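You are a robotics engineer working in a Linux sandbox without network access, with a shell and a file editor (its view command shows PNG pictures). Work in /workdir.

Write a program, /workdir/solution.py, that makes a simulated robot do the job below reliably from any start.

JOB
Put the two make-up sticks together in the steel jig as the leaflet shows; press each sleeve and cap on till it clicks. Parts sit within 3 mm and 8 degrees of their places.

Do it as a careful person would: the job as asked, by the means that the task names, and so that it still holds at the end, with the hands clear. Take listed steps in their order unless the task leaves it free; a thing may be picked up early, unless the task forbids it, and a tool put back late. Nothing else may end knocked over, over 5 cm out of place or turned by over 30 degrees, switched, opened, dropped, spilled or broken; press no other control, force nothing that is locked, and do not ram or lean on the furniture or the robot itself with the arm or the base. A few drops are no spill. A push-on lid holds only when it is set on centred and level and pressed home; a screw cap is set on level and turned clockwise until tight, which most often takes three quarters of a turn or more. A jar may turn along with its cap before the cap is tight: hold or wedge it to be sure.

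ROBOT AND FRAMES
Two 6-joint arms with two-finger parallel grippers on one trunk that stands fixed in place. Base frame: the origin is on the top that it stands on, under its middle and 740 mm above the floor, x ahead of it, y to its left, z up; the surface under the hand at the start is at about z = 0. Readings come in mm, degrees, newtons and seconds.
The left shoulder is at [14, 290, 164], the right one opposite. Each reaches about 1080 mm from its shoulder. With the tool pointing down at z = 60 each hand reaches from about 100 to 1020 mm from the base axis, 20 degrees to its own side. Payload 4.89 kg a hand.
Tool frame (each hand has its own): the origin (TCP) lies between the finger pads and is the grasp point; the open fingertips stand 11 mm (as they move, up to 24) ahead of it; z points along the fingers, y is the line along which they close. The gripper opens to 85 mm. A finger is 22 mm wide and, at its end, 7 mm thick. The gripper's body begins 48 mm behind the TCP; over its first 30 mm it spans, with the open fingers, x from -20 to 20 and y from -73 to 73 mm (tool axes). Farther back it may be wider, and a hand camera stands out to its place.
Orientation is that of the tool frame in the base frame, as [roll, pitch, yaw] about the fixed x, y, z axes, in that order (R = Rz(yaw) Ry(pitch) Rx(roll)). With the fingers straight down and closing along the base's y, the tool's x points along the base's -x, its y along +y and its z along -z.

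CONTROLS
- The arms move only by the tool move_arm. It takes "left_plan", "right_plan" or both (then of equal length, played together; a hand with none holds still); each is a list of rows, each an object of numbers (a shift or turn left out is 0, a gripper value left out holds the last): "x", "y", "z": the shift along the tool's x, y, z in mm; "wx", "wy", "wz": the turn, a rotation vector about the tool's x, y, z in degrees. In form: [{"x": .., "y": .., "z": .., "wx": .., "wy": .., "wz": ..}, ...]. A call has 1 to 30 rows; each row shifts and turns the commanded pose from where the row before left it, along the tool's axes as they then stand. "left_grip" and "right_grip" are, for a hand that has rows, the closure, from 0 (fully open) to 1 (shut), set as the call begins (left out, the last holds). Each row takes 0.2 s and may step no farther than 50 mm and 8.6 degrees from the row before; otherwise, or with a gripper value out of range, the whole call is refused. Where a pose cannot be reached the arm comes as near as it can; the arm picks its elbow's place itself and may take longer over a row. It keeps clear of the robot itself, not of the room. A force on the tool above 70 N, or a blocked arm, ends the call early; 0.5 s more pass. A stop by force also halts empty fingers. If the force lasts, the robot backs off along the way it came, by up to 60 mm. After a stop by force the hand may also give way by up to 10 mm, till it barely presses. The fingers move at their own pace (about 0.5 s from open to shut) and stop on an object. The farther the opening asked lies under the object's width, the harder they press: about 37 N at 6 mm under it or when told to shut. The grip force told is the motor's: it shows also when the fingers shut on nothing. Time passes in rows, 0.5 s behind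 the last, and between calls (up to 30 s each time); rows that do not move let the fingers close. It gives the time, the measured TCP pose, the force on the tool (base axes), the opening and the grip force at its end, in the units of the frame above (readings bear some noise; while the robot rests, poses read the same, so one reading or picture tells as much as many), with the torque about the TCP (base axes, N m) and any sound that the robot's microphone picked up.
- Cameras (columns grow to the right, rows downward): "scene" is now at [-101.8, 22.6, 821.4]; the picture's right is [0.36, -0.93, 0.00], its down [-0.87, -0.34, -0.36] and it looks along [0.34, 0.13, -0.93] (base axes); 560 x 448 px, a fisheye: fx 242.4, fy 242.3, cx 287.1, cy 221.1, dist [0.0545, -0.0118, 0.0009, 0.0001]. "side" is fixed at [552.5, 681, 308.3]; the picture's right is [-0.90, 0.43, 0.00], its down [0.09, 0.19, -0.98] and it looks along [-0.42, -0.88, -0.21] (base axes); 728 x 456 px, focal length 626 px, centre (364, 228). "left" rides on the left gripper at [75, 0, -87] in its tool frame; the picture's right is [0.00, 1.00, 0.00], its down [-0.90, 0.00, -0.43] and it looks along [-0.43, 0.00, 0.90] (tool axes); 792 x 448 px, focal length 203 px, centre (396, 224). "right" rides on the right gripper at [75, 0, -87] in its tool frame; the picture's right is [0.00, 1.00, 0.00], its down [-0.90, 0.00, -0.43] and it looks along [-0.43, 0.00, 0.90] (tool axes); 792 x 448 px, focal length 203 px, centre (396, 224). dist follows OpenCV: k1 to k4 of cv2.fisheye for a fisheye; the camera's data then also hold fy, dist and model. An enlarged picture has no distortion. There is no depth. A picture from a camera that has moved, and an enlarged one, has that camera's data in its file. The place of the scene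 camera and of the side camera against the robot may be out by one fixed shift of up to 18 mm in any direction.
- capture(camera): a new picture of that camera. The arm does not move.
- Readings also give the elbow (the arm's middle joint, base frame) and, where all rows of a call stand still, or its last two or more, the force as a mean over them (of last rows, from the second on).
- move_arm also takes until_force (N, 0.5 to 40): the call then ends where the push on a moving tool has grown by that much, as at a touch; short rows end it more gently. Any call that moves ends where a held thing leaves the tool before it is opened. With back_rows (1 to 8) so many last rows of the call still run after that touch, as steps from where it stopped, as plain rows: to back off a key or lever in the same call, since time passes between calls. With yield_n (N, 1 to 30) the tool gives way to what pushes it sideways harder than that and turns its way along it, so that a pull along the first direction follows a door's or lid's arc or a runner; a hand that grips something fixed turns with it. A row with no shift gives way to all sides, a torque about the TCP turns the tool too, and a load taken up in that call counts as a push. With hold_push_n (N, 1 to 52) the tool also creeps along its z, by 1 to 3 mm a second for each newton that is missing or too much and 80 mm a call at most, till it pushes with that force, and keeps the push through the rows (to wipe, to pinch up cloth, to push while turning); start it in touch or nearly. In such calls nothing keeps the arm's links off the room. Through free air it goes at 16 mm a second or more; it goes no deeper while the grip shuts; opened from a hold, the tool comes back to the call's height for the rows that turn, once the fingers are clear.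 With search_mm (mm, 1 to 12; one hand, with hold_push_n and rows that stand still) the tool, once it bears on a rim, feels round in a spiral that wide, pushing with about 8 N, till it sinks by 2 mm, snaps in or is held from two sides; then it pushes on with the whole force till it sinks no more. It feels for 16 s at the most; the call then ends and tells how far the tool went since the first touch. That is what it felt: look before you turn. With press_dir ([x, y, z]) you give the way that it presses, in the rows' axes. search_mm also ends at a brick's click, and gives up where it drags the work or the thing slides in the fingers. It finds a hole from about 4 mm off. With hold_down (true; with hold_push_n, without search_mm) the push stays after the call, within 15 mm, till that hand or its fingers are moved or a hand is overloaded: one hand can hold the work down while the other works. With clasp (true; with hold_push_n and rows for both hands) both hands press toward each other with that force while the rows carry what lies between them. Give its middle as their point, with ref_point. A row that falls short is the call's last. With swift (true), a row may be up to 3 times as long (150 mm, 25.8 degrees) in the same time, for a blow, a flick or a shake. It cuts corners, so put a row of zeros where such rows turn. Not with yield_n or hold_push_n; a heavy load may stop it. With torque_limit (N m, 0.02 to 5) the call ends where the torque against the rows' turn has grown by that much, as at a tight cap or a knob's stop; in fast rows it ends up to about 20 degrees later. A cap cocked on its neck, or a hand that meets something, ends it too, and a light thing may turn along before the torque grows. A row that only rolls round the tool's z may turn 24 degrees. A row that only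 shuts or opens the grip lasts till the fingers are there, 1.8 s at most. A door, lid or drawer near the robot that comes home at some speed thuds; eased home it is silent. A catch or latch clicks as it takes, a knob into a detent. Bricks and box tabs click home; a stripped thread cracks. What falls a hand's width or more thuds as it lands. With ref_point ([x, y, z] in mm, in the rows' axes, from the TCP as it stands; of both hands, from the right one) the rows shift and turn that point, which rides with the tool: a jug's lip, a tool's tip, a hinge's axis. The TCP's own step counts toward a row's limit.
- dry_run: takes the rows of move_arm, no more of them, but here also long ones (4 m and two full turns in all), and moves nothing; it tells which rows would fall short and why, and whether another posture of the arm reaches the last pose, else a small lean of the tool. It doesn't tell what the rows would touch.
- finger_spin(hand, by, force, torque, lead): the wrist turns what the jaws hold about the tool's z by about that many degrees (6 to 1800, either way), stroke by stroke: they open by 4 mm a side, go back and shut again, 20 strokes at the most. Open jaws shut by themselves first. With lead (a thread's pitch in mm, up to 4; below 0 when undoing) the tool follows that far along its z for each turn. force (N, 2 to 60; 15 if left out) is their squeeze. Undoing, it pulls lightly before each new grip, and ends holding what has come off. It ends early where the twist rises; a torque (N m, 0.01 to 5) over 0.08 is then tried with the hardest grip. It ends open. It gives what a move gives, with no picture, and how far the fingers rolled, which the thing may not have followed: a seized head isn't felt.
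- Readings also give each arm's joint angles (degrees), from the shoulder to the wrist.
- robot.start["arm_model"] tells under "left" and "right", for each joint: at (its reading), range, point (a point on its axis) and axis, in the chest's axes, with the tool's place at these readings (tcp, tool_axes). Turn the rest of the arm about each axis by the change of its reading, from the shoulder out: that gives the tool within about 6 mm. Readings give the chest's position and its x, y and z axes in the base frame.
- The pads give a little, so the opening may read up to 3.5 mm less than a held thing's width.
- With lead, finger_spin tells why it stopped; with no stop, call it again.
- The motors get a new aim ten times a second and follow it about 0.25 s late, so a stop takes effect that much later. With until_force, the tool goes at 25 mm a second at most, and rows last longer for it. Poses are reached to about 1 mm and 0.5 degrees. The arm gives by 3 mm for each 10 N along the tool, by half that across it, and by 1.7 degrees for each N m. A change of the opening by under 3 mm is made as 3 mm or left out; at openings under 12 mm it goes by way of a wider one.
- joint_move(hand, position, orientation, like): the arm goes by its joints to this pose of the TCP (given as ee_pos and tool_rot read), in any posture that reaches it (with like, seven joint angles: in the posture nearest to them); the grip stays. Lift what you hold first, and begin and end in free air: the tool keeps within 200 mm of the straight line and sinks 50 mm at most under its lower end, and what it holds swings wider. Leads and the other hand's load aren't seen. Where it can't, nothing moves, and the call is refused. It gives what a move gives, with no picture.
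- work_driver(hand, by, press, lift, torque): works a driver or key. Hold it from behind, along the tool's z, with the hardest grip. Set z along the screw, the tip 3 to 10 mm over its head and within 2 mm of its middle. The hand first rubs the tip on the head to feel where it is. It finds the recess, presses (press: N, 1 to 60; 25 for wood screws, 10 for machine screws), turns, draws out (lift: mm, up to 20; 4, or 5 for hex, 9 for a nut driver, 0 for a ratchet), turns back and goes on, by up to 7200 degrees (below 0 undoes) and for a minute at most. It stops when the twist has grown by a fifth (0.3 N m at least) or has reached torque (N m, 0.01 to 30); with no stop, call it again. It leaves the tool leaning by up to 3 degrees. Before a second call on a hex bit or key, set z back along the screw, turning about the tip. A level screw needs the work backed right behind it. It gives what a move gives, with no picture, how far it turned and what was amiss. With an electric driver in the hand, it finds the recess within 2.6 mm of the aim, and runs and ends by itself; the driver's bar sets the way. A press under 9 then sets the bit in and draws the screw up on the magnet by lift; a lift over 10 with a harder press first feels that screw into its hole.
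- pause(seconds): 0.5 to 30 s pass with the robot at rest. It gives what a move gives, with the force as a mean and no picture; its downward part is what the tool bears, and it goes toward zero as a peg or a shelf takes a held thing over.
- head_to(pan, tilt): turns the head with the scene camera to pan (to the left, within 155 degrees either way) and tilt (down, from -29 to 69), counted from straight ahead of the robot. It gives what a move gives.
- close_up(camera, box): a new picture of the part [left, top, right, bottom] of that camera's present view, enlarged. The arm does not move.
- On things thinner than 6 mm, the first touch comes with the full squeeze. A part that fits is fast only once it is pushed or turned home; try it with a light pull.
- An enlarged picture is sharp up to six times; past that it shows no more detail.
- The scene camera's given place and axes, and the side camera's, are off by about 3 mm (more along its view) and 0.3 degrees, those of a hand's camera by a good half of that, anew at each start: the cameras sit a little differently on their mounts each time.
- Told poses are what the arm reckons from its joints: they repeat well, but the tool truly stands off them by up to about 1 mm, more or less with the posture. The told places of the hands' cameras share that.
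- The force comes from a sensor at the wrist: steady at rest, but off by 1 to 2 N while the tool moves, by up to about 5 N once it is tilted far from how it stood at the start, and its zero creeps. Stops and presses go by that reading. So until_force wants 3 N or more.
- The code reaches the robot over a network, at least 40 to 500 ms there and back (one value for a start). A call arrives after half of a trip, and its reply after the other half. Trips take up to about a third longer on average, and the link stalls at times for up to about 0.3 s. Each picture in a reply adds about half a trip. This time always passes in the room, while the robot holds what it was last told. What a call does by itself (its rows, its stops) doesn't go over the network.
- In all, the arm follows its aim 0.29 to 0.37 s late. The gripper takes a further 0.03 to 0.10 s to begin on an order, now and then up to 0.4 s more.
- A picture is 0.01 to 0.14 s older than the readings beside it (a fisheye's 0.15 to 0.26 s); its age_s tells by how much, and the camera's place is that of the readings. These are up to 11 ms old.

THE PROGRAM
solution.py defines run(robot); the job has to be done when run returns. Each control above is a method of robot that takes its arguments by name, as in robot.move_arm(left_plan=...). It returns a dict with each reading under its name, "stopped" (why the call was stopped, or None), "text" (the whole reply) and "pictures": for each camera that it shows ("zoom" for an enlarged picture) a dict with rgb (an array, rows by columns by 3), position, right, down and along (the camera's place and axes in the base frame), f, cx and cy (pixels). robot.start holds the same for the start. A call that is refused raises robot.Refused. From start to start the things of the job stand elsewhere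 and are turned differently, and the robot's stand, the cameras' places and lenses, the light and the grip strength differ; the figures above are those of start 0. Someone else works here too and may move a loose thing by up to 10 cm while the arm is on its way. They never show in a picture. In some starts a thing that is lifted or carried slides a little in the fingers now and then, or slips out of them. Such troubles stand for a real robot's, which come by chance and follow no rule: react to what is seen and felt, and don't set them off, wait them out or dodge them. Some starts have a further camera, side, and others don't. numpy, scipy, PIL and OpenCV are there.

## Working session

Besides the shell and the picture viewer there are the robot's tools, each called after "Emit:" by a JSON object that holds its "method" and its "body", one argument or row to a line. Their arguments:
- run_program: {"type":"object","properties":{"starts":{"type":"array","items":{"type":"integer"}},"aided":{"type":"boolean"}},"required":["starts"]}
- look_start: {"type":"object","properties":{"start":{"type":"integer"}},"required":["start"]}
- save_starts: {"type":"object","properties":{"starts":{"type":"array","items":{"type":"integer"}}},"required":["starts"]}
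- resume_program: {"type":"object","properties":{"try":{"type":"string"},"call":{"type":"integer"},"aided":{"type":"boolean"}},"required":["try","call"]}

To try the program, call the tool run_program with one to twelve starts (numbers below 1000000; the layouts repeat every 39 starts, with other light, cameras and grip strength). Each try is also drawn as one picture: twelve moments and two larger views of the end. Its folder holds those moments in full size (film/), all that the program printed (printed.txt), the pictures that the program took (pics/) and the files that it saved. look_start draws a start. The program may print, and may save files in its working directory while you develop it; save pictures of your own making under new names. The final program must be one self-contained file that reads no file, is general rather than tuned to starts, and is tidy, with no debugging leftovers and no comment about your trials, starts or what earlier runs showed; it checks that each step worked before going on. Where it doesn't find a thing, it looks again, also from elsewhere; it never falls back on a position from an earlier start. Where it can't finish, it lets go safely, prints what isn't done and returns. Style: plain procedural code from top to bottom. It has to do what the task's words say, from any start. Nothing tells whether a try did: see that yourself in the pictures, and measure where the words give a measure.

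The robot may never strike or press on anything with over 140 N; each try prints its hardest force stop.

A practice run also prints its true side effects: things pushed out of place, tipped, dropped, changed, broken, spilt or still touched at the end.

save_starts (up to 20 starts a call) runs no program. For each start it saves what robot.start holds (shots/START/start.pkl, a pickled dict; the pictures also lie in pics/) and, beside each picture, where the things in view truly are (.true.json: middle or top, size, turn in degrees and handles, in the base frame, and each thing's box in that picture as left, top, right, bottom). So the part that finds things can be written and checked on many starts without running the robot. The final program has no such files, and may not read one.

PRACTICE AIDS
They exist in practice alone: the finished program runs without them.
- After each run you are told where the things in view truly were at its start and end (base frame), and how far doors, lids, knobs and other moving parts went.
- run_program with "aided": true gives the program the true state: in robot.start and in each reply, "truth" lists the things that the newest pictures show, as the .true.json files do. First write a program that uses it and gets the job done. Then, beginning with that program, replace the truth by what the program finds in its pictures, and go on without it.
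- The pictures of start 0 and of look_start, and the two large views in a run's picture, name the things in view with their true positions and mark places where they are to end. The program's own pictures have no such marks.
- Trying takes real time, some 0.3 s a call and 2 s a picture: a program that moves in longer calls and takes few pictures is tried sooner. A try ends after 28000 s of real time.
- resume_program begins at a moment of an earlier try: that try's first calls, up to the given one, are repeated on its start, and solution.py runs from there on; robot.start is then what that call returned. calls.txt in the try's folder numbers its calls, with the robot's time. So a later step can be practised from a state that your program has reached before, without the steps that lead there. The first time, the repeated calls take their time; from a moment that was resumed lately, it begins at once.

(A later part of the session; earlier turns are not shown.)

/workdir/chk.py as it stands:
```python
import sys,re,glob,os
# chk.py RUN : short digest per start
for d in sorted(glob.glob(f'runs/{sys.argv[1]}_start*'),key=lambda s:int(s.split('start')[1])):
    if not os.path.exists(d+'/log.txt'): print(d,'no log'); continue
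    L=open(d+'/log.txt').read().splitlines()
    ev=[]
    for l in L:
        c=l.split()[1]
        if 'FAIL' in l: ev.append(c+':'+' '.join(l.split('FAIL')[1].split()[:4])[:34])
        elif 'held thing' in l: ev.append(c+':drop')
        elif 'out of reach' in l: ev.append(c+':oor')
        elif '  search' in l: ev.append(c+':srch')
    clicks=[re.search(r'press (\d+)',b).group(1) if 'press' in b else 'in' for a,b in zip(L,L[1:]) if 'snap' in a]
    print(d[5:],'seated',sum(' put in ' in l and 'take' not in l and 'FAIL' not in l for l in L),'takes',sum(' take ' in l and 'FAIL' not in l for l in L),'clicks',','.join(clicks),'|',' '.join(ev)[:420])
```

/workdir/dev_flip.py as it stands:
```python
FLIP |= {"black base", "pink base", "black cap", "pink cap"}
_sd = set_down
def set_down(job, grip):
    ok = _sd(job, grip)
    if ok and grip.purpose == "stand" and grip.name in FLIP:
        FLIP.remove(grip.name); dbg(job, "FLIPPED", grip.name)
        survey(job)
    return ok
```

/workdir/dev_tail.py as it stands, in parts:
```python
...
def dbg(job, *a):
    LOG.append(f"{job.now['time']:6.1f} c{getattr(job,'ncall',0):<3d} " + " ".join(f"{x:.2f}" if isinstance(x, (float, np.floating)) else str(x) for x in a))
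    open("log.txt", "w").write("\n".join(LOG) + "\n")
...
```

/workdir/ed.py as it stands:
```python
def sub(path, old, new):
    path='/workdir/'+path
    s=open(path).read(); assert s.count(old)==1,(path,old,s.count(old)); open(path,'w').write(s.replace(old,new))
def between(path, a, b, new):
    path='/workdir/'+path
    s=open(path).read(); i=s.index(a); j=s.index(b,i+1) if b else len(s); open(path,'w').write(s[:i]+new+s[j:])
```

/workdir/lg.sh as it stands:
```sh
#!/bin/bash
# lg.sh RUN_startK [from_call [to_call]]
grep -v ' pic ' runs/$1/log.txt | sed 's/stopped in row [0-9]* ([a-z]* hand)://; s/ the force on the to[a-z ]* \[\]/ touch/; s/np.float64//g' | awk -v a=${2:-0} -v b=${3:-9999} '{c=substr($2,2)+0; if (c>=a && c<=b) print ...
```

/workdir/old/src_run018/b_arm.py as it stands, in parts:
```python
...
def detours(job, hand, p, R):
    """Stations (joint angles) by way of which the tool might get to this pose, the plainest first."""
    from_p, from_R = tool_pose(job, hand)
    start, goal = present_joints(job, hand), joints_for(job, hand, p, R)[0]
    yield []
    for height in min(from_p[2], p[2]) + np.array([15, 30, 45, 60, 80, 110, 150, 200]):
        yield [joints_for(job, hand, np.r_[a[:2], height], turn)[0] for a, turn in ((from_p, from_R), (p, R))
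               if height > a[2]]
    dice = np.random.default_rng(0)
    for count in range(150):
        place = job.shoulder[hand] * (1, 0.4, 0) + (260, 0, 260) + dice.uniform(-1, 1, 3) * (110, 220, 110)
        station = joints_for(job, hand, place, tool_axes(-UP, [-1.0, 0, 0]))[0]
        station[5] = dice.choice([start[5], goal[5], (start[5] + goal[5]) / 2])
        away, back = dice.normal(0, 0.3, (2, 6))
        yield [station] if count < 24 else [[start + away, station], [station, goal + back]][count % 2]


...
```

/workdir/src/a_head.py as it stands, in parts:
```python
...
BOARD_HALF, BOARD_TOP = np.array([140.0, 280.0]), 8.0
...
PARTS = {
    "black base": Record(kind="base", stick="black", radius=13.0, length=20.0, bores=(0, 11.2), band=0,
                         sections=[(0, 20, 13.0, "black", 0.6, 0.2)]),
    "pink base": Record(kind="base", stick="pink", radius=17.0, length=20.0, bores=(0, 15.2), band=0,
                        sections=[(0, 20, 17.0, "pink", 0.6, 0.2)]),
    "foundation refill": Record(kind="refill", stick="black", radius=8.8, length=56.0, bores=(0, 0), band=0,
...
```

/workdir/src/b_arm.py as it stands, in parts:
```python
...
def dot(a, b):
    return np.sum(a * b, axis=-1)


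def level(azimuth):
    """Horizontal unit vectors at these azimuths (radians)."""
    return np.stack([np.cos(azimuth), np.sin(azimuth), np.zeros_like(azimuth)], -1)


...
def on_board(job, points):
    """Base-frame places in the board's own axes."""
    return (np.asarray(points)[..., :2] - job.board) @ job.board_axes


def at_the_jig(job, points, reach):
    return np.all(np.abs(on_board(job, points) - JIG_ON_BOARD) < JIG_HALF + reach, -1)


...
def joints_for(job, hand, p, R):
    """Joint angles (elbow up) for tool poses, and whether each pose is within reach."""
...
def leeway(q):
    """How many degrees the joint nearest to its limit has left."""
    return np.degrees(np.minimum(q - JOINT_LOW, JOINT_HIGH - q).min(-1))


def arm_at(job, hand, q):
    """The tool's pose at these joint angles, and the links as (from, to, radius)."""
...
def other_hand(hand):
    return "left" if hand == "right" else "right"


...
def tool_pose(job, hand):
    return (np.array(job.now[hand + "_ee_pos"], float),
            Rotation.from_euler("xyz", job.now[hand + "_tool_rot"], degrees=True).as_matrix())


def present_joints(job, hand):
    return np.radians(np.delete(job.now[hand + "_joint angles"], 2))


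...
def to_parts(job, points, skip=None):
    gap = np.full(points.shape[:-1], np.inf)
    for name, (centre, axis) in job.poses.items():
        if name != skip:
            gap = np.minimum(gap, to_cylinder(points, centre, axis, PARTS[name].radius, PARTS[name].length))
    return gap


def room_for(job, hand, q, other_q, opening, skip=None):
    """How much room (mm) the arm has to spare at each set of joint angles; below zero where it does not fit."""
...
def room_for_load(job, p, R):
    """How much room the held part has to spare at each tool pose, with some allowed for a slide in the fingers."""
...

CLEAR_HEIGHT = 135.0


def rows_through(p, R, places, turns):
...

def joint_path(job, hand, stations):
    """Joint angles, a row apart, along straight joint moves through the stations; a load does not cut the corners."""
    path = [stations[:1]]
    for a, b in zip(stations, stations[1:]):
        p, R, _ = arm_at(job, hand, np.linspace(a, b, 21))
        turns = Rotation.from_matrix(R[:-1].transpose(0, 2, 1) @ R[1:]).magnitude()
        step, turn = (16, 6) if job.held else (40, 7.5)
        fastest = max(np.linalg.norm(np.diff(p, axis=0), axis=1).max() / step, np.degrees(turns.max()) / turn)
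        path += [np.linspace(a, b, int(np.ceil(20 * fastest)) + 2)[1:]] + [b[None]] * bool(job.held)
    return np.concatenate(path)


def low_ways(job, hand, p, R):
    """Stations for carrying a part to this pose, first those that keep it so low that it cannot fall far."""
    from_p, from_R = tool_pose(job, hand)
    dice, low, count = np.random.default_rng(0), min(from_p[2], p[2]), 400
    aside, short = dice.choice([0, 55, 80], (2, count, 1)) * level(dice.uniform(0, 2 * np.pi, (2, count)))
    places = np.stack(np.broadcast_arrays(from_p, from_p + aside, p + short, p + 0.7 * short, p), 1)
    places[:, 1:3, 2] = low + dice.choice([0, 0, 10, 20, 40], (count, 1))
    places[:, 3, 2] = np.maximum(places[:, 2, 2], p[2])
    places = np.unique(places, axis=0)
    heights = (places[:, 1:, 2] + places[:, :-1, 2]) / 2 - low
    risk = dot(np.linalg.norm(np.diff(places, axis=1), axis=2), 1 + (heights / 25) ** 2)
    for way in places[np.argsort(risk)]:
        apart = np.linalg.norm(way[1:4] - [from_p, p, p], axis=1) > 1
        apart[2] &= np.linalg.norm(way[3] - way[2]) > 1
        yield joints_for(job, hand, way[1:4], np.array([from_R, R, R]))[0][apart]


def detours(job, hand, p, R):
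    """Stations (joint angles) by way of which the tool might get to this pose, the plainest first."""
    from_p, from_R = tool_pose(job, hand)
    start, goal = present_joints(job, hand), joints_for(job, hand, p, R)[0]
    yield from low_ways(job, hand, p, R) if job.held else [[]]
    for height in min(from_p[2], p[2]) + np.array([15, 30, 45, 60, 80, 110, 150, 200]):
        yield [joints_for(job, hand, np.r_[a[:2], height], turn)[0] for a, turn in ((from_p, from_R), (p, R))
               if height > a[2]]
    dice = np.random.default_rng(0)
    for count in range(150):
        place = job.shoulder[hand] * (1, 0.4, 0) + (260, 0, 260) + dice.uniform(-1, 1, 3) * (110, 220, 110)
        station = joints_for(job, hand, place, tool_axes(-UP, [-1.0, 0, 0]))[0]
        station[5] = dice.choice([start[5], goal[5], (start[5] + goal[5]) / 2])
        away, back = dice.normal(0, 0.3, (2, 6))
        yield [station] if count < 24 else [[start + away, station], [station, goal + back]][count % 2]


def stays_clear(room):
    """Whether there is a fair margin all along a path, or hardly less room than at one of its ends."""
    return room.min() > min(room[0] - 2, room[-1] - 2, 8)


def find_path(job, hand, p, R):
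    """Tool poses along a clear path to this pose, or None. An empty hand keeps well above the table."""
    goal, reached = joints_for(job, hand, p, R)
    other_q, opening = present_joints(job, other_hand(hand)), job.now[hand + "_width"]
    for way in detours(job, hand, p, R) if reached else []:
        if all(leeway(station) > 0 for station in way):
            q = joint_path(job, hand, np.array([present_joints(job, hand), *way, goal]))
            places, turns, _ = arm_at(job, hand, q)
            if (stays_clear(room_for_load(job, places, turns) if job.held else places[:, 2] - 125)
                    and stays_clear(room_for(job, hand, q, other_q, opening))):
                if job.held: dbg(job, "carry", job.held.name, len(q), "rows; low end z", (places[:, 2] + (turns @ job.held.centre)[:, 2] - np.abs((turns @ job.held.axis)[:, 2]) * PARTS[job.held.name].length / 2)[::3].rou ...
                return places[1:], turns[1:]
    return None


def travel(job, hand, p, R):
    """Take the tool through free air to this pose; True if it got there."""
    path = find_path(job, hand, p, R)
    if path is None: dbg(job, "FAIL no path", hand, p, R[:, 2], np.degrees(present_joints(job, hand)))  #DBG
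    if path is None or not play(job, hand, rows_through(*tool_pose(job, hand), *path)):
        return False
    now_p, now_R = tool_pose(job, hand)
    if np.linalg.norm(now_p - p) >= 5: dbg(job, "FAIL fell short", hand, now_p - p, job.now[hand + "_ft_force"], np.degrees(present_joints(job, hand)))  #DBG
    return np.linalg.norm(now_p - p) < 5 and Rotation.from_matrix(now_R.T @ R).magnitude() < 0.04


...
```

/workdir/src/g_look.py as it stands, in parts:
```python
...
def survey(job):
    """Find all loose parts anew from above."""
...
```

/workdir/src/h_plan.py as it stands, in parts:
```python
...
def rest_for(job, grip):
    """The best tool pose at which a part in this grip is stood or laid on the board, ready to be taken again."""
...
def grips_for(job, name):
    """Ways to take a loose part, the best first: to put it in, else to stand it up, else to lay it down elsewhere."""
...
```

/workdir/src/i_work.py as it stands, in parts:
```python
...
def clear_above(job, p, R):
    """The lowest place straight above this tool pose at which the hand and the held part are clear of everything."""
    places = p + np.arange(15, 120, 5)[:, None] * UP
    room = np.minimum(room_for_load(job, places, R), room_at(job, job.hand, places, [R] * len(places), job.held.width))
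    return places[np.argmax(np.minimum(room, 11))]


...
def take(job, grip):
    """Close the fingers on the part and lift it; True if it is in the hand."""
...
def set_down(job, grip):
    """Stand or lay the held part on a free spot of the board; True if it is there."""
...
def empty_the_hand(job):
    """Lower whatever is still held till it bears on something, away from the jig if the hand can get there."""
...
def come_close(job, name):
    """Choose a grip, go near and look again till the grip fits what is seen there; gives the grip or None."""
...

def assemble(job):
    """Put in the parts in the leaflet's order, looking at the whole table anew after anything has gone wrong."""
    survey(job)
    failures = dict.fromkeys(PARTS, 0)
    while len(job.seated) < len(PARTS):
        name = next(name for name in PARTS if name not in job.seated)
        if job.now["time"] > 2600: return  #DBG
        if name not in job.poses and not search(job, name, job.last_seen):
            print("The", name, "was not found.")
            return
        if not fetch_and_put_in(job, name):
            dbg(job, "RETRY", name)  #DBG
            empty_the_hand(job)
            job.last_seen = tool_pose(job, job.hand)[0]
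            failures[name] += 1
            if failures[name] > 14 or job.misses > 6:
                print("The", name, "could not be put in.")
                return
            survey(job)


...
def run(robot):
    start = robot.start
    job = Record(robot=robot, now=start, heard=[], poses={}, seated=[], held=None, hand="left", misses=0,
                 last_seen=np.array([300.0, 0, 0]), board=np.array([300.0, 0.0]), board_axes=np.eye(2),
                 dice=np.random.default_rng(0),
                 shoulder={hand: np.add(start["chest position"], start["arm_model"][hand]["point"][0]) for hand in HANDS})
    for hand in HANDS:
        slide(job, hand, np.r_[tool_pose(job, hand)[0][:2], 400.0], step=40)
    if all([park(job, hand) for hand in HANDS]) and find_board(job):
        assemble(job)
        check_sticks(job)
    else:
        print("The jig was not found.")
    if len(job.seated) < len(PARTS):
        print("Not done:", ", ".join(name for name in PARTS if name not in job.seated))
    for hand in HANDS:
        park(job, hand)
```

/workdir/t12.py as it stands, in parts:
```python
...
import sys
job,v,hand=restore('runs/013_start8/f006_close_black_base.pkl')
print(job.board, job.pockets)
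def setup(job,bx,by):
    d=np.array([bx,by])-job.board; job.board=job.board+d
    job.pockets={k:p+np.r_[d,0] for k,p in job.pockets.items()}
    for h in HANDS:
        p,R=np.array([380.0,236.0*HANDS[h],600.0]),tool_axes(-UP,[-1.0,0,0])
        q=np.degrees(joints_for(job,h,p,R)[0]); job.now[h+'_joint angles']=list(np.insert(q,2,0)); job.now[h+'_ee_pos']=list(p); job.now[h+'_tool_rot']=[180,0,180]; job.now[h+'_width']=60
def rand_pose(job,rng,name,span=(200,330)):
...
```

```bash
cd /workdir && W=210 ./lg.sh 021_start10 360 440; grep -h "carry" runs/021_start6/log.txt | cut -c14-150 | tail -12
```

```text
 710.5 c360 carry slim sleeve 26 rows; low end z [38, 38, 38, 38, 38, 62, 100, 113, 113]
 716.4 c362 held slim sleeve 1.25 shift [-0.64 -0.21  0.  ] true ([-0.2, 0.3, 17.2], 0) grip [-0.03 -0.   17.26]
 727.7 c365   down [0.53 0.03 4.54] rim at 48.00
 745.0 c366   search [ 3.03  2.23 -0.36]
 751.3 c371   tips on top [0.4  0.57 1.2 ] w 17.20
 753.2 c372   press 22 moved [ 0.3  0.7 -1. ] F [-3.  -1.5 21.6] w 17.60
 755.8 c373   ! None ['heard: snap']
 755.8 c373   press 32 moved [ 0.  -0.1 -0.7] F [-5.1 -3.  30.2] w 16.80
 758.6 c375   !  the held thing left the too []
 758.6 c375   dropped slim sleeve at [287.8   29.88  85.75] [ 0.02 -0.01  1.  ]
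 759.7 c376 put in slim sleeve
 770.8 c383 stack ['blush refill'] right 1.48 [ 0.17 -0.2 ] [([285.0, -38.0, 51.0], 0)]
 779.5 c389 close wide sleeve wide sl 1.80 [ 423.2 -270.4   25. ] 1 ([423.0, -271.0, 26.0], 0)
 785.7 c392 take wide sleeve put in right short 0.66 spare 16 w 29.40 z [ 0.  0. -1.] x [-0.71 -0.71  0.  ]
 790.3 c395 carry wide sleeve 38 rows; low end z [38, 39, 40, 40, 40, 40, 40, 39, 38, 60, 94, 105, 105]
 799.3 c398 held wide sleeve 1.62 shift [-0.12  0.07  0.  ] true ([0.3, -0.6, 20.2], 0) grip [ 0.68  0.   20.61]
 810.3 c401   down [ 0.12 -0.1   1.39] rim at 40.00
 815.7 c405   tips on top [-0.2   0.12  1.27] w 24.40
 817.7 c406   ! None ['heard: snap']
 817.7 c406   press 22 moved [ 0.9  0.8 -2. ] F [-1.5 -2.1 22.1] w 25.20
 820.8 c409 put in wide sleeve
 837.4 c419 close black cap black c 1.69 [380.6 159.2  22. ] 91 ([380.0, 159.0, 21.0], 90)
 847.9 c427 close black cap black c 1.97 [381.2 159.6  21.2] 89 ([380.0, 159.0, 21.0], 90)
 853.5 c430 take black cap stand right short 0.29 spare 16 w 26.00 z [ 0.71 -0.02 -0.71] x [ 0.71 -0.02  0.71]
 857.0 c433 carry black cap 35 rows; low end z [41, 77, 101, 74, 53, 41, 36, 39, 51, 71, 69, 38]
 871.5 c436 set down black cap at [390.64 145.47  33.  ] off [-0.34  1.29  0.25]
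 875.4 c439 FLIPPED black cap
arry blush refill 43 rows; low end z [30, 41, 44, 46, 48, 49, 49, 48, 47, 44, 41, 56, 70, 70, 70]
arry slim sleeve 42 rows; low end z [39, 57, 73, 76, 69, 62, 56, 51, 47, 45, 46, 49, 55, 44]
arry slim sleeve 39 rows; low end z [38, 45, 48, 48, 48, 48, 48, 48, 48, 58, 91, 113, 113]
arry wide sleeve 48 rows; low end z [43, 43, 44, 44, 44, 45, 45, 45, 44, 44, 44, 43, 53, 84, 105, 105]
arry black cap 37 rows; low end z [45, 54, 62, 63, 58, 52, 46, 42, 39, 38, 40, 43, 38]
arry black cap 41 rows; low end z [38, 48, 60, 59, 47, 39, 36, 38, 47, 63, 76, 76, 60, 36]
arry black cap 43 rows; low end z [41, 71, 81, 80, 79, 76, 73, 70, 67, 64, 61, 60, 59, 52, 38]
arry black cap 20 rows; low end z [38, 39, 38, 63, 100, 113, 113]
arry pink cap 34 rows; low end z [39, 51, 60, 54, 49, 45, 43, 41, 42, 45, 47, 43]
arry pink cap 37 rows; low end z [42, 72, 77, 63, 54, 51, 54, 61, 73, 88, 100, 64, 40]
arry pink cap 35 rows; low end z [44, 65, 80, 79, 63, 52, 45, 43, 47, 56, 65, 43]
arry pink cap 22 rows; low end z [43, 43, 43, 43, 76, 110, 110, 110]
```

```bash
cd /workdir && cat > e_tmp.py <<'E'
from ed import *
between('src/b_arm.py','def joint_path(','def detours(','''def joint_path(job, hand, stations):
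    """Joint angles, a row apart, along straight joint moves through the stations."""
    path = [stations[:1]]
    for a, b in zip(stations, stations[1:]):
        p, R, _ = arm_at(job, hand, np.linspace(a, b, 21))
        turns = Rotation.from_matrix(R[:-1].transpose(0, 2, 1) @ R[1:]).magnitude()
        step, turn = (CARRY_STEP, 6) if job.held else (40, 7.5)
        fastest = max(np.linalg.norm(np.diff(p, axis=0), axis=1).max() / step, np.degrees(turns.max()) / turn)
        path.append(np.linspace(a, b, int(np.ceil(20 * fastest)) + 2)[1:])
    return np.concatenate(path)


def low_paths(job, hand, p, R):
    """Joint angles, a row apart, for carrying a part to this pose; first those from which it cannot fall far."""
    from_p, from_R = tool_pose(job, hand)
    dice, low, count = np.random.default_rng(0), min(from_p[2], p[2]), 400
    aside, short = dice.choice([0, 55, 80], (2, count, 1)) * level(dice.uniform(0, 2 * np.pi, (2, count)))
    ways = np.stack(np.broadcast_arrays(from_p, from_p + aside, p + short, p + 0.7 * short, p), 1)
    ways[:, 1:3, 2] = low + dice.choice([0, 0, 10, 20, 40], (count, 1))
    ways[:, 3, 2] = np.maximum(ways[:, 2, 2], p[2])
    ways = np.unique(ways, axis=0)
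    legs = np.linalg.norm(np.diff(ways, axis=1), axis=2)
    heights = (ways[:, 1:, 2] + ways[:, :-1, 2]) / 2 - low
    swing = np.array([present_joints(job, hand), joints_for(job, hand, p, R)[0]])
    turns = arm_at(job, hand, np.linspace(*swing, 21))[1]
    turn_rows = 20 * np.degrees(Rotation.from_matrix(turns[:-1].transpose(0, 2, 1) @ turns[1:]).magnitude().max()) / 6
    for i in np.argsort(dot(legs, 1 + (heights / 25) ** 2)):
        counts = np.ceil(np.maximum(legs[i] / CARRY_STEP, (0, turn_rows, 0, 0))).astype(int)
        stages = [np.r_[np.linspace(leg, leg + 1, n + 1)[1:], leg + 1] for leg, n in enumerate(counts) if n]
        stages = np.concatenate([[0.0], *stages])
        places = np.transpose([np.interp(stages, range(5), ways[i, :, axis]) for axis in range(3)])
        turns = arm_at(job, hand, swing[0] + np.clip(stages - 1, 0, 1)[:, None] * (swing[1] - swing[0]))[1]
        q, reached = joints_for(job, hand, places, turns)
        if reached.all() and np.abs(np.diff(q, axis=0)).max(initial=0) < 0.25:
            yield q


''')
sub('src/b_arm.py','''    yield from low_ways(job, hand, p, R) if job.held else [[]]
''','''    yield []
''')
between('src/b_arm.py','def find_path(','def travel(','''def find_path(job, hand, p, R):
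    """Tool poses along a clear path to this pose, or None. An empty hand keeps well above the table."""
    goal, reached = joints_for(job, hand, p, R)
    start, other_q = present_joints(job, hand), present_joints(job, other_hand(hand))
    paths = (joint_path(job, hand, np.array([start, *way, goal])) for way in detours(job, hand, p, R)
             if all(leeway(station) > 0 for station in way))
    for q in itertools.chain(low_paths(job, hand, p, R) if job.held else [], paths) if reached else []:
        places, turns, _ = arm_at(job, hand, q)
        if (stays_clear(room_for_load(job, places, turns) if job.held else places[:, 2] - 125)
                and stays_clear(room_for(job, hand, q, other_q, job.now[hand + "_width"]))):
            if job.held: dbg(job, "carry", job.held.name, len(q), "rows; low end z", (places[:, 2] + (turns @ job.held.centre)[:, 2] - np.abs((turns @ job.held.axis)[:, 2]) * PARTS[job.held.name].length / 2)[::3].round().astype(int).tolist())  #DBG
            return places[1:], turns[1:]
    return None


''')
sub('src/b_arm.py','CLEAR_HEIGHT = 135.0\n','CLEAR_HEIGHT, CARRY_STEP = 135.0, 16.0\n')
sub('src/i_work.py','''def assemble(job):''','''def secure_parts_at_the_edge(job):
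    """Stand up the parts that lie so near the board's edge that the least jolt may send them rolling."""
    inside = {name: np.min(BOARD_HALF - np.abs(on_board(job, centre))) for name, (centre, axis) in job.poses.items()
              if abs(axis[2]) < 0.2}
    for name in sorted(inside, key=lambda name: abs(inside[name])):
        if -5 < inside[name] < 8 and name in job.poses:
            dbg(job, "brink", name, inside[name])  #DBG
            grip = come_close(job, name)
            if not (grip and take(job, grip) and set_down(job, grip)):
                empty_the_hand(job)
                survey(job)


def assemble(job):''')
sub('src/i_work.py','''    survey(job)
    failures''','''    survey(job)
    secure_parts_at_the_edge(job)
    failures''')
sub('src/i_work.py','heard=[], poses={}, seated=[],','heard=[], poses={}, seated=[], seats={},')
E
python3 e_tmp.py && ./build.sh && cat > t20.py <<'E'
# offline carry paths for random parts
from t12 import *
rng=np.random.default_rng(5); ts=[]
def place(job,h,p,R):
    q=np.degrees(joints_for(job,h,p,R)[0]); job.now[h+'_joint angles']=list(np.insert(q,2,0)); job.now[h+'_ee_pos']=list(p); job.now[h+'_tool_rot']=list(Rotation.from_matrix(R).as_euler('xyz',degrees=True))
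for k in range(25):
    setup(job,rng.choice([216,266,316]),rng.uniform(-105,95)); job.poses={}; job.seated=[]; job.held=None
    for name in list(PARTS)[2:]:
        while True:
            c,axis,xy=rand_pose(job,rng,name,(150,300))
            if to_parts(job,c)>45 and not at_the_jig(job,c,30): break
        job.poses[name]=c,axis
    name=list(job.poses)[rng.integers(6)]
    g=next(grips_for(job,name),None)
    if g is None or g.purpose=='put in': print('skip',name,g and g.purpose); continue
    job.held=g; job.hand=g.hand; del job.poses[name]; job.now[g.hand+'_width']=g.width
    place(job,g.hand,clear_above(job,g.p,g.R),g.R); rest=rest_for(job,g); t=time.time()
    path=find_path(job,g.hand,clear_above(job,*rest),rest[1]); ts.append(time.time()-t)
    if path is None: print('NO PATH'); continue
    rows=rows_through(*tool_pose(job,g.hand),*path); A=np.array([list(r.values()) for r in rows])
    assert np.linalg.norm(A[:,:3],axis=1).max()<30 and np.linalg.norm(A[:,3:],axis=1).max()<8
print(np.round(ts,2))
E
sed -i "s#restore('runs/013_start8/f006_close_black_base.pkl')#restore('runs/013_start8/f006_close_black_base.pkl')#" t12.py; python3 t20.py | cut -c1-170
```

```text
[265.82 -54.16] {'black': array([235.68, -21.29,  28.  ]), 'pink': array([235.95, -87.29,  28.  ])}
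    carry foundation refill 32 rows; low end z [32, 42, 52, 51, 48, 46, 43, 40, 39, 38, 33]
    carry wide sleeve 28 rows; low end z [43, 58, 61, 56, 52, 48, 46, 45, 47, 38]
    carry pink cap 40 rows; low end z [45, 65, 65, 63, 62, 59, 57, 54, 52, 49, 48, 46, 46, 43]
    carry wide sleeve 34 rows; low end z [43, 48, 53, 52, 50, 48, 45, 42, 39, 37, 37, 38]
    carry blush refill 27 rows; low end z [40, 50, 47, 44, 41, 39, 38, 39, 41]
    carry pink cap 35 rows; low end z [49, 44, 42, 42, 44, 47, 51, 55, 58, 60, 60, 40]
    carry blush refill 36 rows; low end z [40, 50, 50, 49, 47, 45, 43, 41, 40, 39, 38, 38]
skip pink cap put in
    carry pink cap 33 rows; low end z [43, 42, 42, 44, 47, 51, 55, 58, 60, 60, 45]
    carry pink cap 24 rows; low end z [50, 57, 50, 44, 40, 38, 39, 40]
    carry foundation refill 23 rows; low end z [37, 44, 38, 33, 32, 33, 36, 33]
    carry wide sleeve 31 rows; low end z [48, 57, 53, 49, 46, 43, 41, 41, 42, 41, 38]
    carry black cap 10 rows; low end z [52, 41, 36, 36]
    carry pink cap 29 rows; low end z [45, 52, 53, 49, 45, 42, 40, 40, 41, 43]
skip black cap put in
    carry foundation refill 23 rows; low end z [37, 57, 48, 41, 38, 38, 41, 33]
    carry foundation refill 13 rows; low end z [37, 32, 31, 31, 32]
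    carry black cap 23 rows; low end z [51, 46, 45, 44, 45, 46, 46, 36]
    carry black cap 38 rows; low end z [38, 42, 43, 43, 44, 47, 50, 53, 55, 56, 56, 51, 36]
    carry blush refill 27 rows; low end z [40, 49, 44, 40, 37, 35, 35, 36, 38]
    carry pink cap 33 rows; low end z [45, 55, 54, 52, 51, 48, 46, 45, 43, 42, 42]
    carry foundation refill 25 rows; low end z [37, 31, 31, 30, 30, 30, 30, 31, 32]
skip blush refill put in
    carry foundation refill 43 rows; low end z [33, 32, 31, 32, 34, 38, 43, 48, 53, 56, 57, 57, 57, 47, 37]
    carry pink cap 20 rows; low end z [45, 47, 50, 50, 50, 47, 40]
[0.07 0.13 0.02 0.04 0.02 0.08 0.02 0.1  0.01 0.01 0.03 0.01 0.02 0.02 0.01 0.03 0.09 0.01 0.02 0.01 0.35 0.03]
```

Emit:
{"method": "run_program", "body": {
  "starts": [7,25,28,11,13,18,24,29,31,32,33,34],
  "aided": true
}}

```text
start 7: the program ran to its end; ended at 675 s after 339 calls; force stops 0; side effects: none; picture: runs/022_start7/film.png
truly, at the start (base frame, mm): black twist base middle [405.0, 155.0, 18.0], turned 136.0 degrees; foundation refill middle [391.0, 12.0, 36.0], turned -140.0 degrees; pink twist base middle [221.0, -163.0, 18.0], turned -112.0 degrees; blush refill middle [194.0, -357.0, 32.0], turned -165.0 degrees; slim gold sleeve middle [238.0, 175.0, 19.0], turned 169.0 degrees; black stick cap middle [369.0, -157.0, 21.0], turned -80.0 degrees; wide gold sleeve middle [183.0, -274.0, 26.0], turned -139.0 degrees; pink stick cap middle [388.0, -337.0, 25.0], turned 38.0 degrees; stick leaflet middle [592.0, -67.0, 133.0], turned -85.0 degrees
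truly, at the end (base frame, mm): black twist base middle [286.0, -72.0, 30.0], turned 125.0 degrees; foundation refill middle [286.0, -72.0, 55.0], turned 14.0 degrees; pink twist base middle [286.0, -138.0, 30.0], turned 117.0 degrees; blush refill middle [286.0, -138.0, 51.0], turned -127.0 degrees; slim gold sleeve middle [286.0, -72.0, 57.0], turned 14.0 degrees; black stick cap middle [286.0, -72.0, 65.0], turned 148.0 degrees; wide gold sleeve middle [286.0, -138.0, 53.0], turned -179.0 degrees; pink stick cap middle [286.0, -138.0, 61.0], turned 131.0 degrees

start 25: the program ran to its end; ended at 703 s after 357 calls; force stops 0; side effects: none; picture: runs/022_start25/film.png
truly, at the start (base frame, mm): black twist base middle [212.0, -39.0, 18.0], turned -178.0 degrees; foundation refill middle [439.0, -9.0, 36.0], turned 159.0 degrees; pink twist base middle [360.0, -292.0, 16.0], turned 80.0 degrees; blush refill middle [213.0, -261.0, 32.0], turned 0.0 degrees; slim gold sleeve middle [177.0, -123.0, 19.0], turned 164.0 degrees; black stick cap middle [444.0, -88.0, 21.0], turned -96.0 degrees; wide gold sleeve middle [405.0, -198.0, 26.0], turned 144.0 degrees; pink stick cap middle [205.0, 43.0, 25.0], turned 110.0 degrees; stick leaflet middle [594.0, 29.0, 133.0], turned -93.0 degrees; blue work board middle [316.0, -5.0, 7.0], turned -90.0 degrees; steel jig middle [286.0, -5.0, 18.0], turned -90.0 degrees
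truly, at the end (base frame, mm): black twist base middle [286.0, 28.0, 30.0], turned 2.0 degrees; foundation refill middle [286.0, 28.0, 55.0], turned -16.0 degrees; pink twist base middle [286.0, -38.0, 30.0], turned -71.0 degrees; blush refill middle [286.0, -38.0, 51.0], turned -31.0 degrees; slim gold sleeve middle [286.0, 28.0, 57.0], turned -49.0 degrees; black stick cap middle [286.0, 28.0, 65.0], turned 127.0 degrees; wide gold sleeve middle [286.0, -38.0, 53.0], turned 52.0 degrees; pink stick cap middle [286.0, -38.0, 61.0], turned 83.0 degrees

start 28: the program ran to its end; ended at 728 s after 325 calls; force stops 0; side effects: none; picture: runs/022_start28/film.png
truly, at the start (base frame, mm): black twist base middle [438.0, 136.0, 18.0], turned -133.0 degrees; foundation refill middle [252.0, 158.0, 36.0], turned -119.0 degrees; pink twist base middle [194.0, -236.0, 18.0], turned -144.0 degrees; blush refill middle [415.0, -216.0, 32.0], turned 153.0 degrees; slim gold sleeve middle [384.0, 175.0, 19.0], turned 133.0 degrees; black stick cap middle [321.0, 130.0, 21.0], turned 41.0 degrees; wide gold sleeve middle [365.0, -28.0, 26.0], turned -62.0 degrees; pink stick cap middle [312.0, -7.0, 25.0], turned 169.0 degrees; stick leaflet middle [582.0, -147.0, 133.0], turned -92.0 degrees; blue work board middle [316.0, -105.0, 7.0], turned -90.0 degrees; steel jig middle [286.0, -105.0, 18.0], turned -90.0 degrees
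truly, at the end (base frame, mm): black twist base middle [286.0, -71.0, 30.0], turned -130.0 degrees; foundation refill middle [287.0, -71.0, 55.0], turned 30.0 degrees; pink twist base middle [286.0, -137.0, 30.0], turned 51.0 degrees; blush refill middle [286.0, -137.0, 51.0], turned 63.0 degrees; slim gold sleeve middle [286.0, -71.0, 57.0], turned 74.0 degrees; black stick cap middle [286.0, -71.0, 65.0], turned 120.0 degrees; wide gold sleeve middle [286.0, -137.0, 53.0], turned 73.0 degrees; pink stick cap middle [286.0, -137.0, 61.0], turned -139.0 degrees

start 11: the program ran to its end; ended at 645 s after 324 calls; force stops 0; side effects: none; picture: runs/022_start11/film.png
truly, at the start (base frame, mm): black twist base middle [313.0, 108.0, 18.0], turned 132.0 degrees; foundation refill middle [423.0, 98.0, 36.0], turned -28.0 degrees; pink twist base middle [187.0, -261.0, 18.0], turned -46.0 degrees; blush refill middle [195.0, -145.0, 32.0], turned -131.0 degrees; slim gold sleeve middle [341.0, 266.0, 19.0], turned 142.0 degrees; black stick cap middle [437.0, 39.0, 21.0], turned -147.0 degrees; wide gold sleeve middle [373.0, -55.0, 26.0], turned -3.0 degrees; pink stick cap middle [415.0, -201.0, 25.0], turned -140.0 degrees; stick leaflet middle [590.0, 36.0, 133.0], turned -94.0 degrees; blue work board middle [316.0, -5.0, 7.0], turned -90.0 degrees; steel jig middle [286.0, -5.0, 18.0], turned -90.0 degrees
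truly, at the end (base frame, mm): black twist base middle [286.0, 27.0, 30.0], turned -167.0 degrees; foundation refill middle [286.0, 27.0, 55.0], turned 120.0 degrees; pink twist base middle [286.0, -38.0, 30.0], turned 1.0 degrees; blush refill middle [287.0, -38.0, 51.0], turned 99.0 degrees; slim gold sleeve middle [286.0, 27.0, 57.0], turned -119.0 degrees; black stick cap middle [286.0, 27.0, 65.0], turned 115.0 degrees; wide gold sleeve middle [286.0, -38.0, 53.0], turned 178.0 degrees; pink stick cap middle [286.0, -38.0, 61.0], turned 128.0 degrees

start 13: the program ran to its end; ended at 723 s after 364 calls; force stops 0; side effects: none; picture: runs/022_start13/film.png
truly, at the start (base frame, mm): black twist base middle [200.0, -99.0, 18.0], turned 133.0 degrees; foundation refill middle [140.0, 128.0, 28.0], turned -43.0 degrees; pink twist base middle [222.0, -194.0, 18.0], turned 88.0 degrees; blush refill middle [181.0, -360.0, 32.0], turned -45.0 degrees; slim gold sleeve middle [442.0, -142.0, 19.0], turned 155.0 degrees; black stick cap middle [442.0, 83.0, 21.0], turned -133.0 degrees; wide gold sleeve middle [368.0, -22.0, 26.0], turned -105.0 degrees; pink stick cap middle [354.0, -155.0, 25.0], turned 151.0 degrees; stick leaflet middle [596.0, -115.0, 133.0], turned -87.0 degrees; blue work board middle [316.0, -105.0, 7.0], turned -90.0 degrees; steel jig middle [286.0, -105.0, 18.0], turned -90.0 degrees
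truly, at the end (base frame, mm): black twist base middle [287.0, -71.0, 30.0], turned -171.0 degrees; foundation refill middle [287.0, -71.0, 55.0], turned 135.0 degrees; pink twist base middle [287.0, -137.0, 30.0], turned -71.0 degrees; blush refill middle [287.0, -138.0, 51.0], turned 32.0 degrees; slim gold sleeve middle [287.0, -71.0, 57.0], turned 167.0 degrees; black stick cap middle [287.0, -71.0, 65.0], turned -54.0 degrees; wide gold sleeve middle [287.0, -137.0, 53.0], turned 81.0 degrees; pink stick cap middle [287.0, -137.0, 61.0], turned -120.0 degrees

start 18: the program ran to its end; ended at 736 s after 348 calls; force stops 0; side effects: none; picture: runs/022_start18/film.png
truly, at the start (base frame, mm): black twist base middle [307.0, 105.0, 18.0], turned -85.0 degrees; foundation refill middle [94.0, 114.0, 36.0], turned -180.0 degrees; pink twist base middle [303.0, -252.0, 18.0], turned 51.0 degrees; blush refill middle [323.0, -88.0, 32.0], turned 15.0 degrees; slim gold sleeve middle [328.0, -132.0, 19.0], turned 176.0 degrees; black stick cap middle [193.0, 206.0, 21.0], turned 138.0 degrees; wide gold sleeve middle [310.0, -314.0, 26.0], turned 10.0 degrees; pink stick cap middle [322.0, -193.0, 25.0], turned -116.0 degrees; stick leaflet middle [496.0, -98.0, 133.0], turned -91.0 degrees; blue work board middle [216.0, -55.0, 7.0], turned -90.0 degrees; steel jig middle [186.0, -55.0, 18.0], turned -90.0 degrees
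truly, at the end (base frame, mm): black twist base middle [186.0, -22.0, 30.0], turned -40.0 degrees; foundation refill middle [186.0, -22.0, 55.0], turned -92.0 degrees; pink twist base middle [186.0, -89.0, 30.0], turned -99.0 degrees; blush refill middle [186.0, -89.0, 51.0], turned -176.0 degrees; slim gold sleeve middle [186.0, -22.0, 57.0], turned 125.0 degrees; black stick cap middle [186.0, -22.0, 65.0], turned -129.0 degrees; wide gold sleeve middle [186.0, -89.0, 53.0], turned -158.0 degrees; pink stick cap middle [186.0, -89.0, 61.0], turned 108.0 degrees

start 24: the program ran to its end; ended at 829 s after 368 calls; force stops 0; side effects: none; picture: runs/022_start24/film.png
truly, at the start (base frame, mm): black twist base middle [429.0, 113.0, 18.0], turned 110.0 degrees; foundation refill middle [202.0, 259.0, 36.0], turned 69.0 degrees; pink twist base middle [288.0, -215.0, 18.0], turned 162.0 degrees; blush refill middle [417.0, -152.0, 32.0], turned -125.0 degrees; slim gold sleeve middle [214.0, 25.0, 19.0], turned -177.0 degrees; black stick cap middle [347.0, 102.0, 21.0], turned -49.0 degrees; wide gold sleeve middle [397.0, -13.0, 26.0], turned 144.0 degrees; pink stick cap middle [208.0, -166.0, 25.0], turned -169.0 degrees; stick leaflet middle [582.0, 78.0, 133.0], turned -88.0 degrees; blue work board middle [316.0, 45.0, 7.0], turned -90.0 degrees; steel jig middle [286.0, 45.0, 18.0], turned -90.0 degrees
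truly, at the end (base frame, mm): black twist base middle [286.0, 78.0, 30.0], turned -141.0 degrees; foundation refill middle [286.0, 78.0, 55.0], turned 105.0 degrees; pink twist base middle [286.0, 12.0, 30.0], turned -3.0 degrees; blush refill middle [286.0, 12.0, 51.0], turned 85.0 degrees; slim gold sleeve middle [286.0, 78.0, 57.0], turned 112.0 degrees; black stick cap middle [286.0, 78.0, 65.0], turned 114.0 degrees; wide gold sleeve middle [286.0, 12.0, 53.0], turned -51.0 degrees; pink stick cap middle [286.0, 12.0, 61.0], turned -35.0 degrees

start 29: the program ran to its end; ended at 771 s after 378 calls; force stops 0; side effects: none; picture: runs/022_start29/film.png
truly, at the start (base frame, mm): black twist base middle [436.0, 187.0, 18.0], turned 123.0 degrees; foundation refill middle [402.0, 99.0, 36.0], turned 69.0 degrees; pink twist base middle [270.0, -292.0, 16.0], turned -42.0 degrees; blush refill middle [365.0, -270.0, 32.0], turned -62.0 degrees; slim gold sleeve middle [220.0, 245.0, 19.0], turned -177.0 degrees; black stick cap middle [377.0, -74.0, 21.0], turned 57.0 degrees; wide gold sleeve middle [204.0, 84.0, 26.0], turned 5.0 degrees; pink stick cap middle [442.0, -117.0, 25.0], turned -97.0 degrees; stick leaflet middle [589.0, 37.0, 133.0], turned -90.0 degrees; blue work board middle [316.0, -5.0, 7.0], turned -90.0 degrees; steel jig middle [286.0, -5.0, 18.0], turned -90.0 degrees
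truly, at the end (base frame, mm): black twist base middle [286.0, 28.0, 30.0], turned -142.0 degrees; foundation refill middle [286.0, 28.0, 55.0], turned -122.0 degrees; pink twist base middle [286.0, -38.0, 30.0], turned 101.0 degrees; blush refill middle [286.0, -38.0, 51.0], turned 154.0 degrees; slim gold sleeve middle [286.0, 28.0, 57.0], turned -14.0 degrees; black stick cap middle [286.0, 28.0, 65.0], turned -56.0 degrees; wide gold sleeve middle [286.0, -38.0, 53.0], turned -156.0 degrees; pink stick cap middle [286.0, -38.0, 61.0], turned 80.0 degrees

start 31: the program ran to its end; ended at 677 s after 354 calls; force stops 0; side effects: none; picture: runs/022_start31/film.png
truly, at the start (base frame, mm): black twist base middle [378.0, 143.0, 18.0], turned -130.0 degrees; foundation refill middle [142.0, 253.0, 36.0], turned -55.0 degrees; pink twist base middle [350.0, -102.0, 18.0], turned -165.0 degrees; blush refill middle [131.0, -34.0, 32.0], turned 58.0 degrees; slim gold sleeve middle [367.0, 97.0, 19.0], turned -178.0 degrees; black stick cap middle [340.0, 265.0, 21.0], turned -41.0 degrees; wide gold sleeve middle [345.0, -42.0, 26.0], turned -91.0 degrees; pink stick cap middle [385.0, -159.0, 25.0], turned -68.0 degrees; stick leaflet middle [543.0, 40.0, 133.0], turned -87.0 degrees
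truly, at the end (base frame, mm): black twist base middle [235.0, 79.0, 30.0], turned -68.0 degrees; foundation refill middle [236.0, 78.0, 55.0], turned 80.0 degrees; pink twist base middle [236.0, 13.0, 30.0], turned 36.0 degrees; blush refill middle [236.0, 12.0, 51.0], turned -42.0 degrees; slim gold sleeve middle [235.0, 79.0, 57.0], turned 126.0 degrees; black stick cap middle [235.0, 79.0, 65.0], turned 112.0 degrees; wide gold sleeve middle [236.0, 13.0, 53.0], turned 36.0 degrees; pink stick cap middle [236.0, 13.0, 61.0], turned 119.0 degrees

start 32: the program ran to its end; ended at 632 s after 324 calls; force stops 0; side effects: none; picture: runs/022_start32/film.png
truly, at the start (base frame, mm): black twist base middle [215.0, 260.0, 18.0], turned 119.0 degrees; foundation refill middle [444.0, 166.0, 36.0], turned -128.0 degrees; pink twist base middle [402.0, -252.0, 18.0], turned -18.0 degrees; blush refill middle [281.0, -282.0, 32.0], turned 66.0 degrees; slim gold sleeve middle [303.0, 229.0, 19.0], turned 143.0 degrees; black stick cap middle [214.0, 189.0, 21.0], turned 70.0 degrees; wide gold sleeve middle [374.0, 83.0, 26.0], turned 93.0 degrees; pink stick cap middle [221.0, -185.0, 25.0], turned 137.0 degrees; stick leaflet middle [590.0, -53.0, 133.0], turned -89.0 degrees; blue work board middle [316.0, -5.0, 7.0], turned -90.0 degrees; steel jig middle [286.0, -5.0, 18.0], turned -90.0 degrees
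truly, at the end (base frame, mm): black twist base middle [286.0, 28.0, 30.0], turned -173.0 degrees; foundation refill middle [286.0, 27.0, 55.0], turned -31.0 degrees; pink twist base middle [286.0, -38.0, 30.0], turned -168.0 degrees; blush refill middle [286.0, -38.0, 51.0], turned -67.0 degrees; slim gold sleeve middle [286.0, 28.0, 57.0], turned 142.0 degrees; black stick cap middle [286.0, 28.0, 65.0], turned -151.0 degrees; wide gold sleeve middle [286.0, -38.0, 53.0], turned -85.0 degrees; pink stick cap middle [286.0, -38.0, 61.0], turned 100.0 degrees

start 33: the program ran to its end; ended at 886 s after 381 calls; force stops 0; side effects: none; picture: runs/022_start33/film.png
truly, at the start (base frame, mm): black twist base middle [387.0, -133.0, 18.0], turned 150.0 degrees; foundation refill middle [176.0, 216.0, 36.0], turned 117.0 degrees; pink twist base middle [162.0, -198.0, 18.0], turned 28.0 degrees; blush refill middle [381.0, -308.0, 32.0], turned 155.0 degrees; slim gold sleeve middle [159.0, 47.0, 19.0], turned -166.0 degrees; black stick cap middle [322.0, -142.0, 21.0], turned -167.0 degrees; wide gold sleeve middle [331.0, 24.0, 26.0], turned 41.0 degrees; pink stick cap middle [306.0, -368.0, 17.0], turned -89.0 degrees; stick leaflet middle [533.0, -52.0, 133.0], turned -90.0 degrees; blue work board middle [266.0, -55.0, 7.0], turned -90.0 degrees; steel jig middle [236.0, -55.0, 18.0], turned -90.0 degrees
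truly, at the end (base frame, mm): black twist base middle [236.0, -22.0, 30.0], turned -127.0 degrees; foundation refill middle [236.0, -23.0, 55.0], turned -177.0 degrees; pink twist base middle [236.0, -88.0, 30.0], turned 26.0 degrees; blush refill middle [236.0, -88.0, 51.0], turned 33.0 degrees; slim gold sleeve middle [236.0, -22.0, 57.0], turned 111.0 degrees; black stick cap middle [236.0, -22.0, 65.0], turned -17.0 degrees; wide gold sleeve middle [236.0, -88.0, 53.0], turned -126.0 degrees; pink stick cap middle [236.0, -88.0, 61.0], turned 53.0 degrees

start 34: the program ran to its end; ended at 940 s after 426 calls; force stops 0; side effects: none; picture: runs/022_start34/film.png
truly, at the start (base frame, mm): black twist base middle [294.0, 13.0, 18.0], turned -54.0 degrees; foundation refill middle [413.0, 23.0, 36.0], turned -75.0 degrees; pink twist base middle [376.0, -38.0, 18.0], turned 119.0 degrees; blush refill middle [426.0, -337.0, 32.0], turned -163.0 degrees; slim gold sleeve middle [406.0, 162.0, 19.0], turned -177.0 degrees; black stick cap middle [190.0, 73.0, 21.0], turned -110.0 degrees; wide gold sleeve middle [221.0, -114.0, 26.0], turned -64.0 degrees; pink stick cap middle [444.0, -160.0, 25.0], turned -65.0 degrees; stick leaflet middle [585.0, -81.0, 133.0], turned -92.0 degrees; blue work board middle [316.0, -105.0, 7.0], turned -90.0 degrees
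truly, at the end (base frame, mm): black twist base middle [287.0, -72.0, 30.0], turned 6.0 degrees; foundation refill middle [287.0, -72.0, 55.0], turned 26.0 degrees; pink twist base middle [286.0, -138.0, 30.0], turned -76.0 degrees; blush refill middle [286.0, -138.0, 51.0], turned 62.0 degrees; slim gold sleeve middle [287.0, -72.0, 57.0], turned 129.0 degrees; black stick cap middle [287.0, -72.0, 65.0], turned -174.0 degrees; wide gold sleeve middle [286.0, -138.0, 53.0], turned 56.0 degrees; pink stick cap middle [286.0, -138.0, 61.0], turned 103.0 degrees
```

```bash
cd /workdir; cp -r src old/src_run022; python3 chk.py 022 | cut -c1-300; grep -h "dropped\|brink" runs/022*/log.txt | cut -c1-120
```

```text
022_start7 seated 8 takes 11 clicks 22,32,22,32 | c62:srch c167:srch c199:srch c206:drop c261:oor c312:srch c313:put in pink cap
022_start11 seated 8 takes 11 clicks 32,32,22,22 | c49:oor c50:oor c73:srch c175:drop
022_start13 seated 8 takes 14 clicks 22,22,in,32 | c63:srch c91:srch c107:drop c155:srch c198:srch c301:srch c344:srch
022_start18 seated 8 takes 11 clicks 22,32,22,22 | c98:srch c209:srch c216:drop c217:drop
022_start24 seated 8 takes 14 clicks 22,22,22,22 | c129:take slim sleeve 38.00 c195:srch
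022_start25 seated 8 takes 13 clicks 32,22,22,22 | c215:srch c338:srch
022_start28 seated 8 takes 11 clicks 22,22,22,32 | c55:srch c110:srch
022_start29 seated 8 takes 14 clicks 22,22,22,22 | c76:drop c95:drop c150:srch c192:drop c257:drop c356:srch
022_start31 seated 8 takes 13 clicks 22,22,32,22 | c36:srch c133:srch c204:drop c232:srch c284:srch c335:srch
022_start32 seated 8 takes 11 clicks 32,22,22,32 | c45:srch c72:srch c168:srch c175:drop c201:srch
022_start33 seated 8 takes 14 clicks 22,22,32,22 | c90:srch c160:srch c218:drop c318:drop
022_start34 seated 8 takes 16 clicks 22,in,22,32 | c85:drop c269:srch c307:drop
 351.0 c175   dropped slim sleeve at [287.04  24.91  85.43] [0. 0. 1.]
 209.8 c107   dropped blush refill at [ 203.56 -197.36   61.28] [-0.   -0.03  1.  ]
 464.5 c216   dropped wide sleeve at [185.65 -92.81  72.83] [0.01 0.   1.  ]
 466.3 c217   dropped wide sleeve at [186.09 -92.87  73.23] [ 0.01 -0.    1.  ]
  18.9 c13  brink slim sleeve 2.48
  21.9 c13  brink slim sleeve -1.02
 151.7 c76    dropped pink base at [287.66 -39.28  73.51] [0. 0. 1.]
 202.3 c95    dropped pink base at [378.14  10.83  27.5 ] [-0.  0.  1.]
 390.7 c192   dropped slim sleeve at [299.68 233.65  59.35] [0.38 0.09 0.92]
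 522.8 c257   dropped wide sleeve at [286.39 -38.82  69.24] [ 0.01 -0.01  1.  ]
 388.9 c204   dropped wide sleeve at [307.82 -12.77  65.09] [-0.    0.01  1.  ]
 358.2 c175   dropped slim sleeve at [284.62  25.55  84.39] [-0.02  0.01  1.  ]
 512.7 c218   dropped black cap at [349.27 -55.25  75.55] [0.42 0.35 0.84]
 743.9 c318   dropped pink cap at [ 349.15 -217.52   62.21] [ 0.22 -0.86  0.45]
 189.2 c85    dropped foundation refill at [388.49  -4.5   61.08] [ 0. -0.  1.]
 667.3 c307   dropped black cap at [220.94  31.29  63.72] [-0. -0.  1.]
  19.9 c13  brink slim sleeve 0.03
 410.0 c206   dropped wide sleeve at [ 287.43 -141.59   73.64] [ 0. -0.  1.]
```

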